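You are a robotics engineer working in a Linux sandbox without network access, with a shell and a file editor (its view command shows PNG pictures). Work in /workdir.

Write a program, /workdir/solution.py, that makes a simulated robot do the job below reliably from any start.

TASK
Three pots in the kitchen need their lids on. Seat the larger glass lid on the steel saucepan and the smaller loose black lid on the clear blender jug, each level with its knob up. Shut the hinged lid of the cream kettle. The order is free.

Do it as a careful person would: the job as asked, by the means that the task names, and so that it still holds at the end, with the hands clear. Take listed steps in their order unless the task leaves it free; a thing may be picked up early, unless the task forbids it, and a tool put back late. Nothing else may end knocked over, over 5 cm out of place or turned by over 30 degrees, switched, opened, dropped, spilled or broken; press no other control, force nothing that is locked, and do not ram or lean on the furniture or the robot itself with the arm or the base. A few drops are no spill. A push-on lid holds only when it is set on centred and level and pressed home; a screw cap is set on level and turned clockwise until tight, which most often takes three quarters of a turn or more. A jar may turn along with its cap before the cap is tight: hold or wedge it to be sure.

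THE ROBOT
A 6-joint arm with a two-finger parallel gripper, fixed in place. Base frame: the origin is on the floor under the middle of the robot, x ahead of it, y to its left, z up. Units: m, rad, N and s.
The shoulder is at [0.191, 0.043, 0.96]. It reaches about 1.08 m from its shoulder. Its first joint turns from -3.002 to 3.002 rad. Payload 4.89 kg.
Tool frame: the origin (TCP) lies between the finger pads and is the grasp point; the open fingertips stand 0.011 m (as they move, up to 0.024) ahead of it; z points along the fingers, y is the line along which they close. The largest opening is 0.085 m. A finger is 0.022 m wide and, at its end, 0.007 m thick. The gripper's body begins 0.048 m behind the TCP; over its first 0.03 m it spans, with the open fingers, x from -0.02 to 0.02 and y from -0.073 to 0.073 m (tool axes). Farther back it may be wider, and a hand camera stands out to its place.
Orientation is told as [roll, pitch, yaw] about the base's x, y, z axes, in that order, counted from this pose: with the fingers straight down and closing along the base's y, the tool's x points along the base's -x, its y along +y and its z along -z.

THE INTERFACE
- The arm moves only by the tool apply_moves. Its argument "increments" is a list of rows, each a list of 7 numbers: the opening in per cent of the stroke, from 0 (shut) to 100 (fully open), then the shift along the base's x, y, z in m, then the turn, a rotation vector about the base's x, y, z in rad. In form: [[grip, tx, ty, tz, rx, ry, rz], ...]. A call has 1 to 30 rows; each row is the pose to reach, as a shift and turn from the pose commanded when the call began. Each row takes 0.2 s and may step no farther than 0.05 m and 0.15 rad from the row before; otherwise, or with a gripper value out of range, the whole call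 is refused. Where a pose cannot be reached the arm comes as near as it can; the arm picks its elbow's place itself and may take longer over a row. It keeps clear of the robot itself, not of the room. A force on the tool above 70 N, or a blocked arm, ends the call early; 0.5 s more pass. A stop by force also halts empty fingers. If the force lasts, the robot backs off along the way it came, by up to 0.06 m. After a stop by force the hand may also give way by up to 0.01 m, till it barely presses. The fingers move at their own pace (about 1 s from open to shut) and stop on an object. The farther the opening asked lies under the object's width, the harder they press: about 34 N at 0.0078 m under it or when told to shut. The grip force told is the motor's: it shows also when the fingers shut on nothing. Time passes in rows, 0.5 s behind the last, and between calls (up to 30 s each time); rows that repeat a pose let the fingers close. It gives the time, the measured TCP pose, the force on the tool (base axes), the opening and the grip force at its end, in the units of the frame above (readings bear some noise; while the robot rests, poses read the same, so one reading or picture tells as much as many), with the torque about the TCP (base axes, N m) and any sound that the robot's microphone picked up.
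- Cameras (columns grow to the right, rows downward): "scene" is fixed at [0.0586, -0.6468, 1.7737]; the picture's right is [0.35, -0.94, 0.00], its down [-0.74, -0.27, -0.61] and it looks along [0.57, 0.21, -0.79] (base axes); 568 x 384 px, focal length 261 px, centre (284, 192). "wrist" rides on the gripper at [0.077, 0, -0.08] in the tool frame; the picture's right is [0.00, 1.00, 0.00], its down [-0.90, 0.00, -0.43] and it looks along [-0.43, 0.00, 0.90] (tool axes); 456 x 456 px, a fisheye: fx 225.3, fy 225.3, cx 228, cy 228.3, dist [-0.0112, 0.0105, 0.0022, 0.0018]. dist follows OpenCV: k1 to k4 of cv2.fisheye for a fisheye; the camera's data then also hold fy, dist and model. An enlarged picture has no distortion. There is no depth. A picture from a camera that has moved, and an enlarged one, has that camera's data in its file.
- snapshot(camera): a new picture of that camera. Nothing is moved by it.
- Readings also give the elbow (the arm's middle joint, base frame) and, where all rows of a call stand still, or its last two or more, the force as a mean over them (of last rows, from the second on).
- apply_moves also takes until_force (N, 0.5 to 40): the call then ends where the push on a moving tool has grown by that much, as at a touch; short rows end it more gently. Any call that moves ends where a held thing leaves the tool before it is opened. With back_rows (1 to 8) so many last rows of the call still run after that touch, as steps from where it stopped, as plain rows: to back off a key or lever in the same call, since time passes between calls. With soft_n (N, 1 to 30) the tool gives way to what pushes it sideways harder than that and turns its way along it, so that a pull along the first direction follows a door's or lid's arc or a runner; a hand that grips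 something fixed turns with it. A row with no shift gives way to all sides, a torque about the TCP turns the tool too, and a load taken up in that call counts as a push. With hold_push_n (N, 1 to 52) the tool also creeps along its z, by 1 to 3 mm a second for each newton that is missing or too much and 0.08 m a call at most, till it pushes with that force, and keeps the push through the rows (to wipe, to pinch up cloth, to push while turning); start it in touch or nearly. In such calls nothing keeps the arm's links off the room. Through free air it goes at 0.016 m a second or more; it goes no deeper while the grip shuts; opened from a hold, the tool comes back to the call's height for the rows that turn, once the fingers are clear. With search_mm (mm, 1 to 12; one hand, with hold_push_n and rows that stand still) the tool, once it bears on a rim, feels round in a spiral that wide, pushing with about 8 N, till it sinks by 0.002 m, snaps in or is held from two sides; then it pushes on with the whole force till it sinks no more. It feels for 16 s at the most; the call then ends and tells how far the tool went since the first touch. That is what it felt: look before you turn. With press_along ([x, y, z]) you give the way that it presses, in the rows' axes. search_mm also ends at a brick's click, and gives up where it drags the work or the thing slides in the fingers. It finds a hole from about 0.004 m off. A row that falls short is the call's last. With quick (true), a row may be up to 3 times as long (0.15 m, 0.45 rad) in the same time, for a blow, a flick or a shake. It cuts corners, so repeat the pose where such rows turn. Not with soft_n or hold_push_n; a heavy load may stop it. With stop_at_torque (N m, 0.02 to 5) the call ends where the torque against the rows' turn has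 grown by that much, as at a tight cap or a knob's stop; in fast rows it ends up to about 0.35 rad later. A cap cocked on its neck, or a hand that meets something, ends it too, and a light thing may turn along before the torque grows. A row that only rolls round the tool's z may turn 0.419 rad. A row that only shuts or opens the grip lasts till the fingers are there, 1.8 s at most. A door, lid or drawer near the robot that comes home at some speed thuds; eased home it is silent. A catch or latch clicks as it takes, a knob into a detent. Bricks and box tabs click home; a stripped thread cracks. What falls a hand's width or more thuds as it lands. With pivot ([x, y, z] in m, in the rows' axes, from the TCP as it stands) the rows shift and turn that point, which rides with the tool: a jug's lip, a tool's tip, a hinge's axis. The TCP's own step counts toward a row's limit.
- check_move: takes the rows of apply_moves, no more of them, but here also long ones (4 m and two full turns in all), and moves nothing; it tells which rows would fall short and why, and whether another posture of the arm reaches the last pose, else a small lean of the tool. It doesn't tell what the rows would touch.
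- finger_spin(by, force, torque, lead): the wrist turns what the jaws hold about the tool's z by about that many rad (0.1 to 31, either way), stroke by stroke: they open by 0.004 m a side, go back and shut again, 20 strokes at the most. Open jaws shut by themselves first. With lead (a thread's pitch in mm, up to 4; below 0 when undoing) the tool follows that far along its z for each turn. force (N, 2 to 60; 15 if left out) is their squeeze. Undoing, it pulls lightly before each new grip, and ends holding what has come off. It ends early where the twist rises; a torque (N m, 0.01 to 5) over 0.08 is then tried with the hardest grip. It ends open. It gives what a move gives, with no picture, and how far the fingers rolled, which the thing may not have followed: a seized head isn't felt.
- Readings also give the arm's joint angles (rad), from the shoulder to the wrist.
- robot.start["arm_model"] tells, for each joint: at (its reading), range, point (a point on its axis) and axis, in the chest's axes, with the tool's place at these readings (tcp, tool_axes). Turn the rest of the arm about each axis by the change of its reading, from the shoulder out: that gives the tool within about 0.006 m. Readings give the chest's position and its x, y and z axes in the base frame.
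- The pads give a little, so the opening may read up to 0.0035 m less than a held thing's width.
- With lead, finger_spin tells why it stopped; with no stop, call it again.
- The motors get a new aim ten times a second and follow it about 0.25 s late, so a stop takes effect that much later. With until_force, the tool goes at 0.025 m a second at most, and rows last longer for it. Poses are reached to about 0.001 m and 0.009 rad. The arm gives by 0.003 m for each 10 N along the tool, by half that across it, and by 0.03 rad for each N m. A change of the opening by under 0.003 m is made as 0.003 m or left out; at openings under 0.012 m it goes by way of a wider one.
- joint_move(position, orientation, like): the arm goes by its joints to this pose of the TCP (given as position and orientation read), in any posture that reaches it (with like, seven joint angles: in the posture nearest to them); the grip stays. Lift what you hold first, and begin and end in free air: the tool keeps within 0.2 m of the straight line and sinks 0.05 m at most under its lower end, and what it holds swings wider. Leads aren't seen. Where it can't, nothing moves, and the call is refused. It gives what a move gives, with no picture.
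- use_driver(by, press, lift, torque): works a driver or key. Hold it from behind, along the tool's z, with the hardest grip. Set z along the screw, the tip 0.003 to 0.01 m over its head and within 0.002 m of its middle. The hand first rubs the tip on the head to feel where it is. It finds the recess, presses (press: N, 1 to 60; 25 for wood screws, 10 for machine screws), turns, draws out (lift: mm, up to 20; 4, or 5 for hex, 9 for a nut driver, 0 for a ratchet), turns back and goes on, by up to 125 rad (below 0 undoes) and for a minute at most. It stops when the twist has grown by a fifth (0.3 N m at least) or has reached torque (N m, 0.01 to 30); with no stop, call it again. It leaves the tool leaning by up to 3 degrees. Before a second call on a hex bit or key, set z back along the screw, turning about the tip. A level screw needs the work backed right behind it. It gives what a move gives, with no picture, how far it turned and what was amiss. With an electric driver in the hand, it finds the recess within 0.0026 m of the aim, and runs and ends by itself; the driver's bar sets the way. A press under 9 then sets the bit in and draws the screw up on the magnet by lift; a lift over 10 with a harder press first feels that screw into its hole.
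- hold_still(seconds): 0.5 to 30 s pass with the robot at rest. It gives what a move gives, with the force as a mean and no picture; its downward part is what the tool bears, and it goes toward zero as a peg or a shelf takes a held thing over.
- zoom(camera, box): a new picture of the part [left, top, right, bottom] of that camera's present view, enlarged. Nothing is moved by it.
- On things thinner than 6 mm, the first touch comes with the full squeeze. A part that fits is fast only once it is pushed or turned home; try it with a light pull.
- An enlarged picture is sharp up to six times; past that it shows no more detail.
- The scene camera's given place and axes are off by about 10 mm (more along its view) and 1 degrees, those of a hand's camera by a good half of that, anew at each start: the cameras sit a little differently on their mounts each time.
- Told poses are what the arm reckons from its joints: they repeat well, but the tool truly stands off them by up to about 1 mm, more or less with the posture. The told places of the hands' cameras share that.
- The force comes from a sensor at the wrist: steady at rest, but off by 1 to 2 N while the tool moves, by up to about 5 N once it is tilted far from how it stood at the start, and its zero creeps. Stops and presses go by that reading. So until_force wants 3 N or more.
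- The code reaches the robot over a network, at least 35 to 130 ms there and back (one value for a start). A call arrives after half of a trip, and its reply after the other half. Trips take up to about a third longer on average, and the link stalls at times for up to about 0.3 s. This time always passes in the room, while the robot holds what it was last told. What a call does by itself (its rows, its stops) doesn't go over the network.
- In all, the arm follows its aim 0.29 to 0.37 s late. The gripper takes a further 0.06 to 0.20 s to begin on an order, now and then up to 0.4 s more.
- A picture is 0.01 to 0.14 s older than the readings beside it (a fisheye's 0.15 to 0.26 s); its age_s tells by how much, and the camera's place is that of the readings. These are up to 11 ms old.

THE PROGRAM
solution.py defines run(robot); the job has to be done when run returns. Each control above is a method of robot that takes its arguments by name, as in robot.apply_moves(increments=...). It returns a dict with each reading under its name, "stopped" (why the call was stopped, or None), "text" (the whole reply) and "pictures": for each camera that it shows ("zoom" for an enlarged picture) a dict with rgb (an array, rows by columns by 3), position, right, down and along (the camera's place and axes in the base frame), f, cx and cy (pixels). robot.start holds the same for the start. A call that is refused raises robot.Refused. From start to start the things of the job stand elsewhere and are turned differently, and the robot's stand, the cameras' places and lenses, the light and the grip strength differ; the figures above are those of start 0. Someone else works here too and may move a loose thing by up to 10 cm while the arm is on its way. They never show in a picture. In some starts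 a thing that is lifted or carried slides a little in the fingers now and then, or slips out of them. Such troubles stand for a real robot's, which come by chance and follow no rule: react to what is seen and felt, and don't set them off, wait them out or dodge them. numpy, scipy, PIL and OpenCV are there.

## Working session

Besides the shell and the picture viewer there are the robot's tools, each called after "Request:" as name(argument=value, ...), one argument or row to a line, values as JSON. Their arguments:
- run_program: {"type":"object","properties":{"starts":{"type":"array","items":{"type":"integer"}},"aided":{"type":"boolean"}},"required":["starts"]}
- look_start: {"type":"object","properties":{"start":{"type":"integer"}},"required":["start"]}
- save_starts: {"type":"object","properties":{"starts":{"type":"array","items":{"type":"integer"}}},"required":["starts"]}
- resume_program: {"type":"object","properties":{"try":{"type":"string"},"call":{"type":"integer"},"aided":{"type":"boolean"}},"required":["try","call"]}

Start 0 reads:
t: 0.0
position: [0.2859, -0.2621, 1.3909]
orientation: [-0.002, 0.0, 0.0]
wrist_force: [0.0, 0.0, 0.0]
torque: [0.0, 0.0, 0.0]
gripper_width: 0.0853
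finger_force: 0.0
joint angles: [-1.257, -0.187, 0.0, 1.049, 0.864, 1.571, -1.257]
elbow: [0.0422, 0.0771, 1.378]
chest position: [-0.0, -0.0001, 0.9599]
chest axes: [[1.0, 0.0002, 0.0], [-0.0002, 1.0, 0.0], [0.0, 0.0, 1.0]]
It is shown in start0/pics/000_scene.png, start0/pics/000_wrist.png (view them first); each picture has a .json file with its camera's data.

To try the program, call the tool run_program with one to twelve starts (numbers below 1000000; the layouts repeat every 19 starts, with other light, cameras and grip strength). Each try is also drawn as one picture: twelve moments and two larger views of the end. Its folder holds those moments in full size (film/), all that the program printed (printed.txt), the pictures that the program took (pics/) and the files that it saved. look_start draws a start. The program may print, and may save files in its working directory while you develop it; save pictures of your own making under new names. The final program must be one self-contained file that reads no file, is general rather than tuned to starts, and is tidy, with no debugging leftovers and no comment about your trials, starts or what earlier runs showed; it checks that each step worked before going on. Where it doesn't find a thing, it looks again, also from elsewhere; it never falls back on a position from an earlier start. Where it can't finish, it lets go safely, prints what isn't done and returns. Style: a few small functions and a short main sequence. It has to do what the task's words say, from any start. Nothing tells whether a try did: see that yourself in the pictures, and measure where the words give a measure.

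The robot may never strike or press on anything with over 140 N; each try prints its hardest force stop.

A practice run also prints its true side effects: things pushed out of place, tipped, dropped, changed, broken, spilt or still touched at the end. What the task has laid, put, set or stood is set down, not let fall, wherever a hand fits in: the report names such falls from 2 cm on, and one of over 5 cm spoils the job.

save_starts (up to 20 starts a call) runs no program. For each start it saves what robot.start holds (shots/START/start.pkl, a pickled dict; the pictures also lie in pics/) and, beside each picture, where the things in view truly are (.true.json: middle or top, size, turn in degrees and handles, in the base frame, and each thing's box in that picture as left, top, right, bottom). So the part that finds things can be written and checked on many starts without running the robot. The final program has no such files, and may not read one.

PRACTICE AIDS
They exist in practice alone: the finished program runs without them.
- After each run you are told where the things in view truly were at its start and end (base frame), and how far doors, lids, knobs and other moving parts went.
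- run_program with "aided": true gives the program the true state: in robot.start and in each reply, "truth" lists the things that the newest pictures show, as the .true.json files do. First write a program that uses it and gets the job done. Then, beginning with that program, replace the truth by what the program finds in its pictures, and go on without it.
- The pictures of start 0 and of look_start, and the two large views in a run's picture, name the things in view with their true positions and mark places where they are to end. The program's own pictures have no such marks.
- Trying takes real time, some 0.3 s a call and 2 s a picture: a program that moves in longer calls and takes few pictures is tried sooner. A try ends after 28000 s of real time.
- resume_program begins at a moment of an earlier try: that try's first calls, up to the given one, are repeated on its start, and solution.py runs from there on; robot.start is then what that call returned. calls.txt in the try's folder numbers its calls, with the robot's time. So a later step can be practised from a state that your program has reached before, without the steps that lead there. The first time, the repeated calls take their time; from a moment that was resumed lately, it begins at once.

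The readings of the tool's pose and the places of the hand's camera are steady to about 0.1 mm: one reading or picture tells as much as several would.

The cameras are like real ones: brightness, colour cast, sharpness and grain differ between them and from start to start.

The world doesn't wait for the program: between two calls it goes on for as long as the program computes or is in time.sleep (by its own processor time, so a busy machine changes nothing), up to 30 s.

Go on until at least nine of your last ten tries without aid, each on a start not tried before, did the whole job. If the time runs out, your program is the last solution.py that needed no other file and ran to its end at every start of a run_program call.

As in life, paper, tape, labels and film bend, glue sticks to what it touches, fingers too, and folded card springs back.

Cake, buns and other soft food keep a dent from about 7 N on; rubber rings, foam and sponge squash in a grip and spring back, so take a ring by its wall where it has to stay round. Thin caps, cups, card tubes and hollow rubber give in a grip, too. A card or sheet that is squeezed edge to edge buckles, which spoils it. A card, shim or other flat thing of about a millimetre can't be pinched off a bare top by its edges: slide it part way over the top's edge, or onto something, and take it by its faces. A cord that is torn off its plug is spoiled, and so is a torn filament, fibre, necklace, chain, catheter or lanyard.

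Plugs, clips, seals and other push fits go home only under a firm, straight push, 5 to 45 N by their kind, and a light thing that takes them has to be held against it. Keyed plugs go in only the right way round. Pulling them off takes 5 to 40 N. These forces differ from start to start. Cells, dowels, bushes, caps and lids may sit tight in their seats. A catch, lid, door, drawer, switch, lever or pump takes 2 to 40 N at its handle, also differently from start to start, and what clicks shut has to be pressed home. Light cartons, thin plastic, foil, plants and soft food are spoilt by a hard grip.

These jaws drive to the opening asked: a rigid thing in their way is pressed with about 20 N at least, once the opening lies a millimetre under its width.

```bash
cd /workdir; ls -laR . | head -50; cat start0/pics/*.json
```

```text
.:
total 16
drwxr-xr-x  4 agent agent 4096 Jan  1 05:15 .
drwxr-xr-x 22 root  root  4096 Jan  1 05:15 ..
drwxr-xr-x  2 agent agent 4096 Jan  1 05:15 pics
drwxr-xr-x  3 agent agent 4096 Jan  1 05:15 start0

./pics:
total 8
drwxr-xr-x 2 agent agent 4096 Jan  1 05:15 .
drwxr-xr-x 4 agent agent 4096 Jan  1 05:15 ..

./start0:
total 12
drwxr-xr-x 3 agent agent 4096 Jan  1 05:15 .
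drwxr-xr-x 4 agent agent 4096 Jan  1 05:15 ..
drwxr-xr-x 2 agent agent 4096 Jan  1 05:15 pics

./start0/pics:
total 664
drwxr-xr-x 2 agent agent   4096 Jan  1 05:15 .
drwxr-xr-x 3 agent agent   4096 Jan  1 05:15 ..
-rw-r--r-- 1 agent agent    199 Jan  1  1970 000_scene.json
-rw-r--r-- 1 agent agent 327721 Jan  1  1970 000_scene.png
-rw-r--r-- 1 agent agent    270 Jan  1  1970 000_wrist.json
-rw-r--r-- 1 agent agent 328162 Jan  1  1970 000_wrist.png
{"position": [0.0586, -0.6468, 1.7737], "right": [0.3458, -0.9383, 0.0], "down": [-0.7426, -0.2737, -0.6112], "along": [0.5735, 0.2113, -0.7914], "f": 261.3, "cx": 284.0, "cy": 192.0, "age_s": 0.047}{"position": [0.2081, -0.2615, 1.4703], "right": [-0.0, 1.0, -0.0012], "down": [0.9025, 0.0005, 0.4307], "along": [0.4307, -0.001, -0.9025], "f": 225.3, "cx": 228.0, "cy": 228.3, "fy": 225.3, "dist": [-0.0112, 0.0105, 0.0022, 0.0018], "model": "fisheye", "age_s": 0.212}
```

View /workdir/start0/pics/000_scene.png

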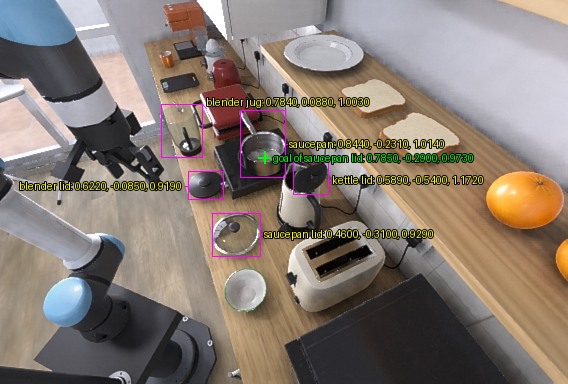

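View /workdir/start0/pics/000_wrist.png

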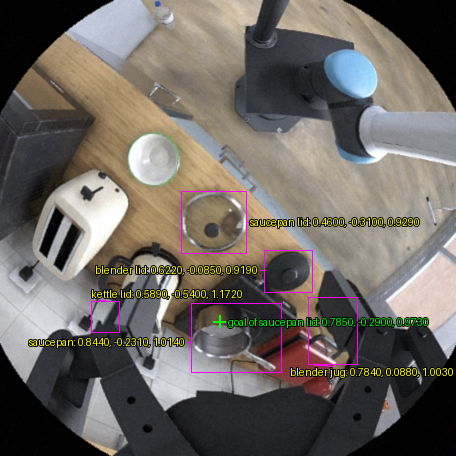

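Request:
save_starts(
  starts=[0,1,2,3,4,5,6,7,8,9,10,11,12,13,14,15,16,17,18],
)

```text
shots/0: start.pkl, pics/000_scene.true.json, pics/000_wrist.true.json
shots/1: start.pkl, pics/000_scene.true.json, pics/000_wrist.true.json
shots/2: start.pkl, pics/000_scene.true.json, pics/000_wrist.true.json
shots/3: start.pkl, pics/000_scene.true.json, pics/000_wrist.true.json
shots/4: start.pkl, pics/000_scene.true.json, pics/000_wrist.true.json
shots/5: start.pkl, pics/000_scene.true.json, pics/000_wrist.true.json
shots/6: start.pkl, pics/000_scene.true.json, pics/000_wrist.true.json
shots/7: start.pkl, pics/000_scene.true.json, pics/000_wrist.true.json
shots/8: start.pkl, pics/000_scene.true.json, pics/000_wrist.true.json
shots/9: start.pkl, pics/000_scene.true.json, pics/000_wrist.true.json
shots/10: start.pkl, pics/000_scene.true.json, pics/000_wrist.true.json
shots/11: start.pkl, pics/000_scene.true.json, pics/000_wrist.true.json
shots/12: start.pkl, pics/000_scene.true.json, pics/000_wrist.true.json
shots/13: start.pkl, pics/000_scene.true.json, pics/000_wrist.true.json
shots/14: start.pkl, pics/000_scene.true.json, pics/000_wrist.true.json
shots/15: start.pkl, pics/000_scene.true.json, pics/000_wrist.true.json
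shots/16: start.pkl, pics/000_scene.true.json, pics/000_wrist.true.json
shots/17: start.pkl, pics/000_scene.true.json, pics/000_wrist.true.json
shots/18: start.pkl, pics/000_scene.true.json, pics/000_wrist.true.json
```

```bash
cd /workdir; nproc; free -g; python3 -c "
import sys,numpy,scipy,cv2,PIL;print(sys.version,numpy.__version__,scipy.__version__,cv2.__version__,PIL.__version__)"; pip list 2>/dev/null; ls -R shots | head -30
```

```text
2
               total        used        free      shared  buff/cache   available
Mem:               3           0           3           0           0           3
Swap:              0           0           0
3.13.15 (main, Aug  5 2026, 12:25:43) [GCC 15.3.0] 2.3.5 1.16.1 4.12.0 12.3.0
shots:
0
1
10
11
12
13
14
15
16
17
18
2
3
4
5
6
7
8
9

shots/0:
pics
start.pkl

shots/0/pics:
000_scene.json
000_scene.png
000_scene.true.json
000_wrist.json
```

```bash
cd /workdir; cat shots/0/pics/000_scene.true.json; echo; cat shots/0/pics/000_wrist.true.json; echo; python3 -c "
import pickle,numpy as np
d=pickle.load(open('shots/0/start.pkl','rb'))
for k,v in d.items():
    if k=='pictures':
        for c,p in v.items(): print(c,{a:(b.shape if hasattr(b,'shape') and a=='rgb' else b) for a,b in p.items()})
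    else: print(k,v)
"
```

```text
{"time_s": 0.0, "things": [{"name": "saucepan lid", "centre": [0.46, -0.31, 0.929], "size": [0.18, 0.18, 0.058], "yaw": -170.0, "tilt": 0, "foot_top_z": [0.9, 0.958], "handles": [[0.46, -0.31, 0.952]], "box": [212, 213, 260, 256]}, {"name": "saucepan", "centre": [0.844, -0.231, 1.014], "size": [0.344, 0.178, 0.097], "yaw": 45.0, "tilt": 0, "foot_top_z": [0.965, 1.062], "handles": [[0.921, -0.154, 1.05]], "box": [240, 110, 285, 177]}, {"name": "blender lid", "centre": [0.622, -0.085, 0.919], "size": [0.148, 0.144, 0.039], "yaw": -135.0, "tilt": 0, "foot_top_z": [0.9, 0.939], "handles": [[0.622, -0.085, 0.933]], "box": [188, 171, 223, 199]}, {"name": "blender jug", "centre": [0.784, 0.088, 1.003], "size": [0.19, 0.136, 0.205], "yaw": -134.0, "tilt": 0, "foot_top_z": [0.9, 1.105], "handles": [[0.726, 0.028, 1.027]], "box": [161, 104, 202, 157]}, {"name": "kettle lid", "centre": [0.589, -0.54, 1.172], "handles": [[0.574, -0.555, 1.192]], "moves": "turns", "axis": [0.71, -0.71, 0.0], "pivot": [0.583, -0.545, 1.115], "now": 82.0, "shut_open": [0.0, 82.0], "box": [293, 162, 328, 194]}]}
{"time_s": 0.0, "things": [{"name": "saucepan lid", "centre": [0.46, -0.31, 0.929], "size": [0.18, 0.18, 0.058], "yaw": -170.0, "tilt": 0, "foot_top_z": [0.9, 0.958], "handles": [[0.46, -0.31, 0.952]], "box": [181, 191, 246, 253]}, {"name": "saucepan", "centre": [0.844, -0.231, 1.014], "size": [0.344, 0.178, 0.097], "yaw": 45.0, "tilt": 0, "foot_top_z": [0.965, 1.062], "handles": [[0.921, -0.154, 1.05]], "box": [191, 303, 281, 372]}, {"name": "blender lid", "centre": [0.622, -0.085, 0.919], "size": [0.148, 0.144, 0.039], "yaw": -135.0, "tilt": 0, "foot_top_z": [0.9, 0.939], "handles": [[0.622, -0.085, 0.933]], "box": [264, 250, 312, 292]}, {"name": "blender jug",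 "centre": [0.784, 0.088, 1.003], "size": [0.19, 0.136, 0.205], "yaw": -134.0, "tilt": 0, "foot_top_z": [0.9, 1.105], "handles": [[0.726, 0.028, 1.027]], "box": [308, 297, 357, 364]}, {"name": "kettle lid", "centre": [0.589, -0.54, 1.172], "handles": [[0.574, -0.555, 1.192]], "moves": "turns", "axis": [0.71, -0.71, 0.0], "pivot": [0.583, -0.545, 1.115], "now": 82.0, "shut_open": [0.0, 82.0], "box": [91, 301, 119, 332]}]}
stopped None
text t: 0.0
position: [0.2859, -0.2621, 1.3909]
orientation: [-0.002, 0.0, 0.0]
wrist_force: [0.0, 0.0, 0.0]
torque: [0.0, 0.0, 0.0]
gripper_width: 0.0853
finger_force: 0.0
joint angles: [-1.257, -0.187, 0.0, 1.049, 0.864, 1.571, -1.257]
elbow: [0.0422, 0.0771, 1.378]
chest position: [-0.0, -0.0001, 0.9599]
chest axes: [[1.0, 0.0002, 0.0], [-0.0002, 1.0, 0.0], [0.0, 0.0, 1.0]]
t 0.0
position [0.2859, -0.2621, 1.3909]
orientation [-0.002, 0.0, 0.0]
wrist_force [0.0, 0.0, 0.0]
torque [0.0, 0.0, 0.0]
gripper_width 0.0853
finger_force 0.0
joint angles [-1.257, -0.187, 0.0, 1.049, 0.864, 1.571, -1.257]
elbow [0.0422, 0.0771, 1.378]
chest position [-0.0, -0.0001, 0.9599]
chest axes [[1.0, 0.0002, 0.0], [-0.0002, 1.0, 0.0], [0.0, 0.0, 1.0]]
scene {'position': array([ 0.0586, -0.6468,  1.7737]), 'right': array([ 0.3458, -0.9383,  0.    ]), 'down': array([-0.7426, -0.2737, -0.6112]), 'along': array([ 0.5735,  0.2113, -0.7914]), 'f': 261.3, 'cx': 284.0, 'cy': 192.0, 'age_s': 0.047, 'rgb': (384, 568, 3)}
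wrist {'position': array([ 0.2081, -0.2615,  1.4703]), 'right': array([-0.    ,  1.    , -0.0012]), 'down': array([9.025e-01, 5.000e-04, 4.307e-01]), 'along': array([ 0.4307, -0.001 , -0.9025]), 'f': 225.3, 'cx': 228.0, 'cy': 228.3, 'fy': 225.3, 'dist': array([-0.0112,  0.0105,  0.0022,  0.0018]), 'model': 'fisheye', 'age_s': 0.212, 'rgb': (456, 456, 3)}
arm_model {'at': [-1.25699, -0.18658, 0.0, 1.04842, 0.86394, 1.57167, -1.25664], 'range': [[-2.96706, 2.96706], [-1.65806, 1.95477], [0.0, 0.0], [0.03491, 2.86234], [-1.15192, 4.76475], [-2.96706, 2.96706], [-3.05433, 3.05433]], 'point': [[0.06, 0.0, 0.0], [0.1913, 0.0426, 0.0], [0.1913, 0.0426, 0.0], [0.0423, 0.0772, 0.4176], [0.1342, -0.2058, 0.6728], [0.255, -0.1666, 0.6728], [0.2858, -0.262, 0.573]], 'axis': [[0.0, 0.0, 1.0], [0.9512, 0.3087, 0.0], [0.0, 0.0, 0.0], [0.9512, 0.3087, 0.0], [-0.9512, -0.3087, 0.0], [-0.3087, 0.9512, -0.0021], [-0.0002, -0.0023, -1.0]], 'slides': [False, False, False, False, False, False, False], 'tcp': [0.2858, -0.2623, 0.431], 'tool_axes': [[-1.0, 0.0004, 0.0002], [0.0004, 1.0, -0.0023], [-0.0002, -0.0023, -1.0]]}
```

```bash
cd /workdir; python3 -c "
import cv2,numpy as np
for n,rng in enumerate([range(0,9),range(9,19)]):
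    ims=[cv2.imread(f'shots/{i}/pics/000_scene.png') for i in rng]
    for i,im in zip(rng,ims): cv2.putText(im,str(i),(5,25),0,0.9,(0,0,255),2)
    while len(ims)%3: ims.append(np.zeros_like(ims[0]))
    cv2.imwrite(f'pics/m_scene{n}.png',np.vstack([np.hstack(ims[j:j+3]) for j in range(0,len(ims),3)]))
    ims=[cv2.imread(f'shots/{i}/pics/000_wrist.png') for i in rng]
    for i,im in zip(rng,ims): cv2.putText(im,str(i),(5,25),0,0.9,(0,0,255),2)
    while len(ims)%4: ims.append(np.zeros_like(ims[0]))
    cv2.imwrite(f'pics/m_wrist{n}.png',np.vstack([np.hstack(ims[j:j+4]) for j in range(0,len(ims),4)]))
"
```

```text
(no output)
```

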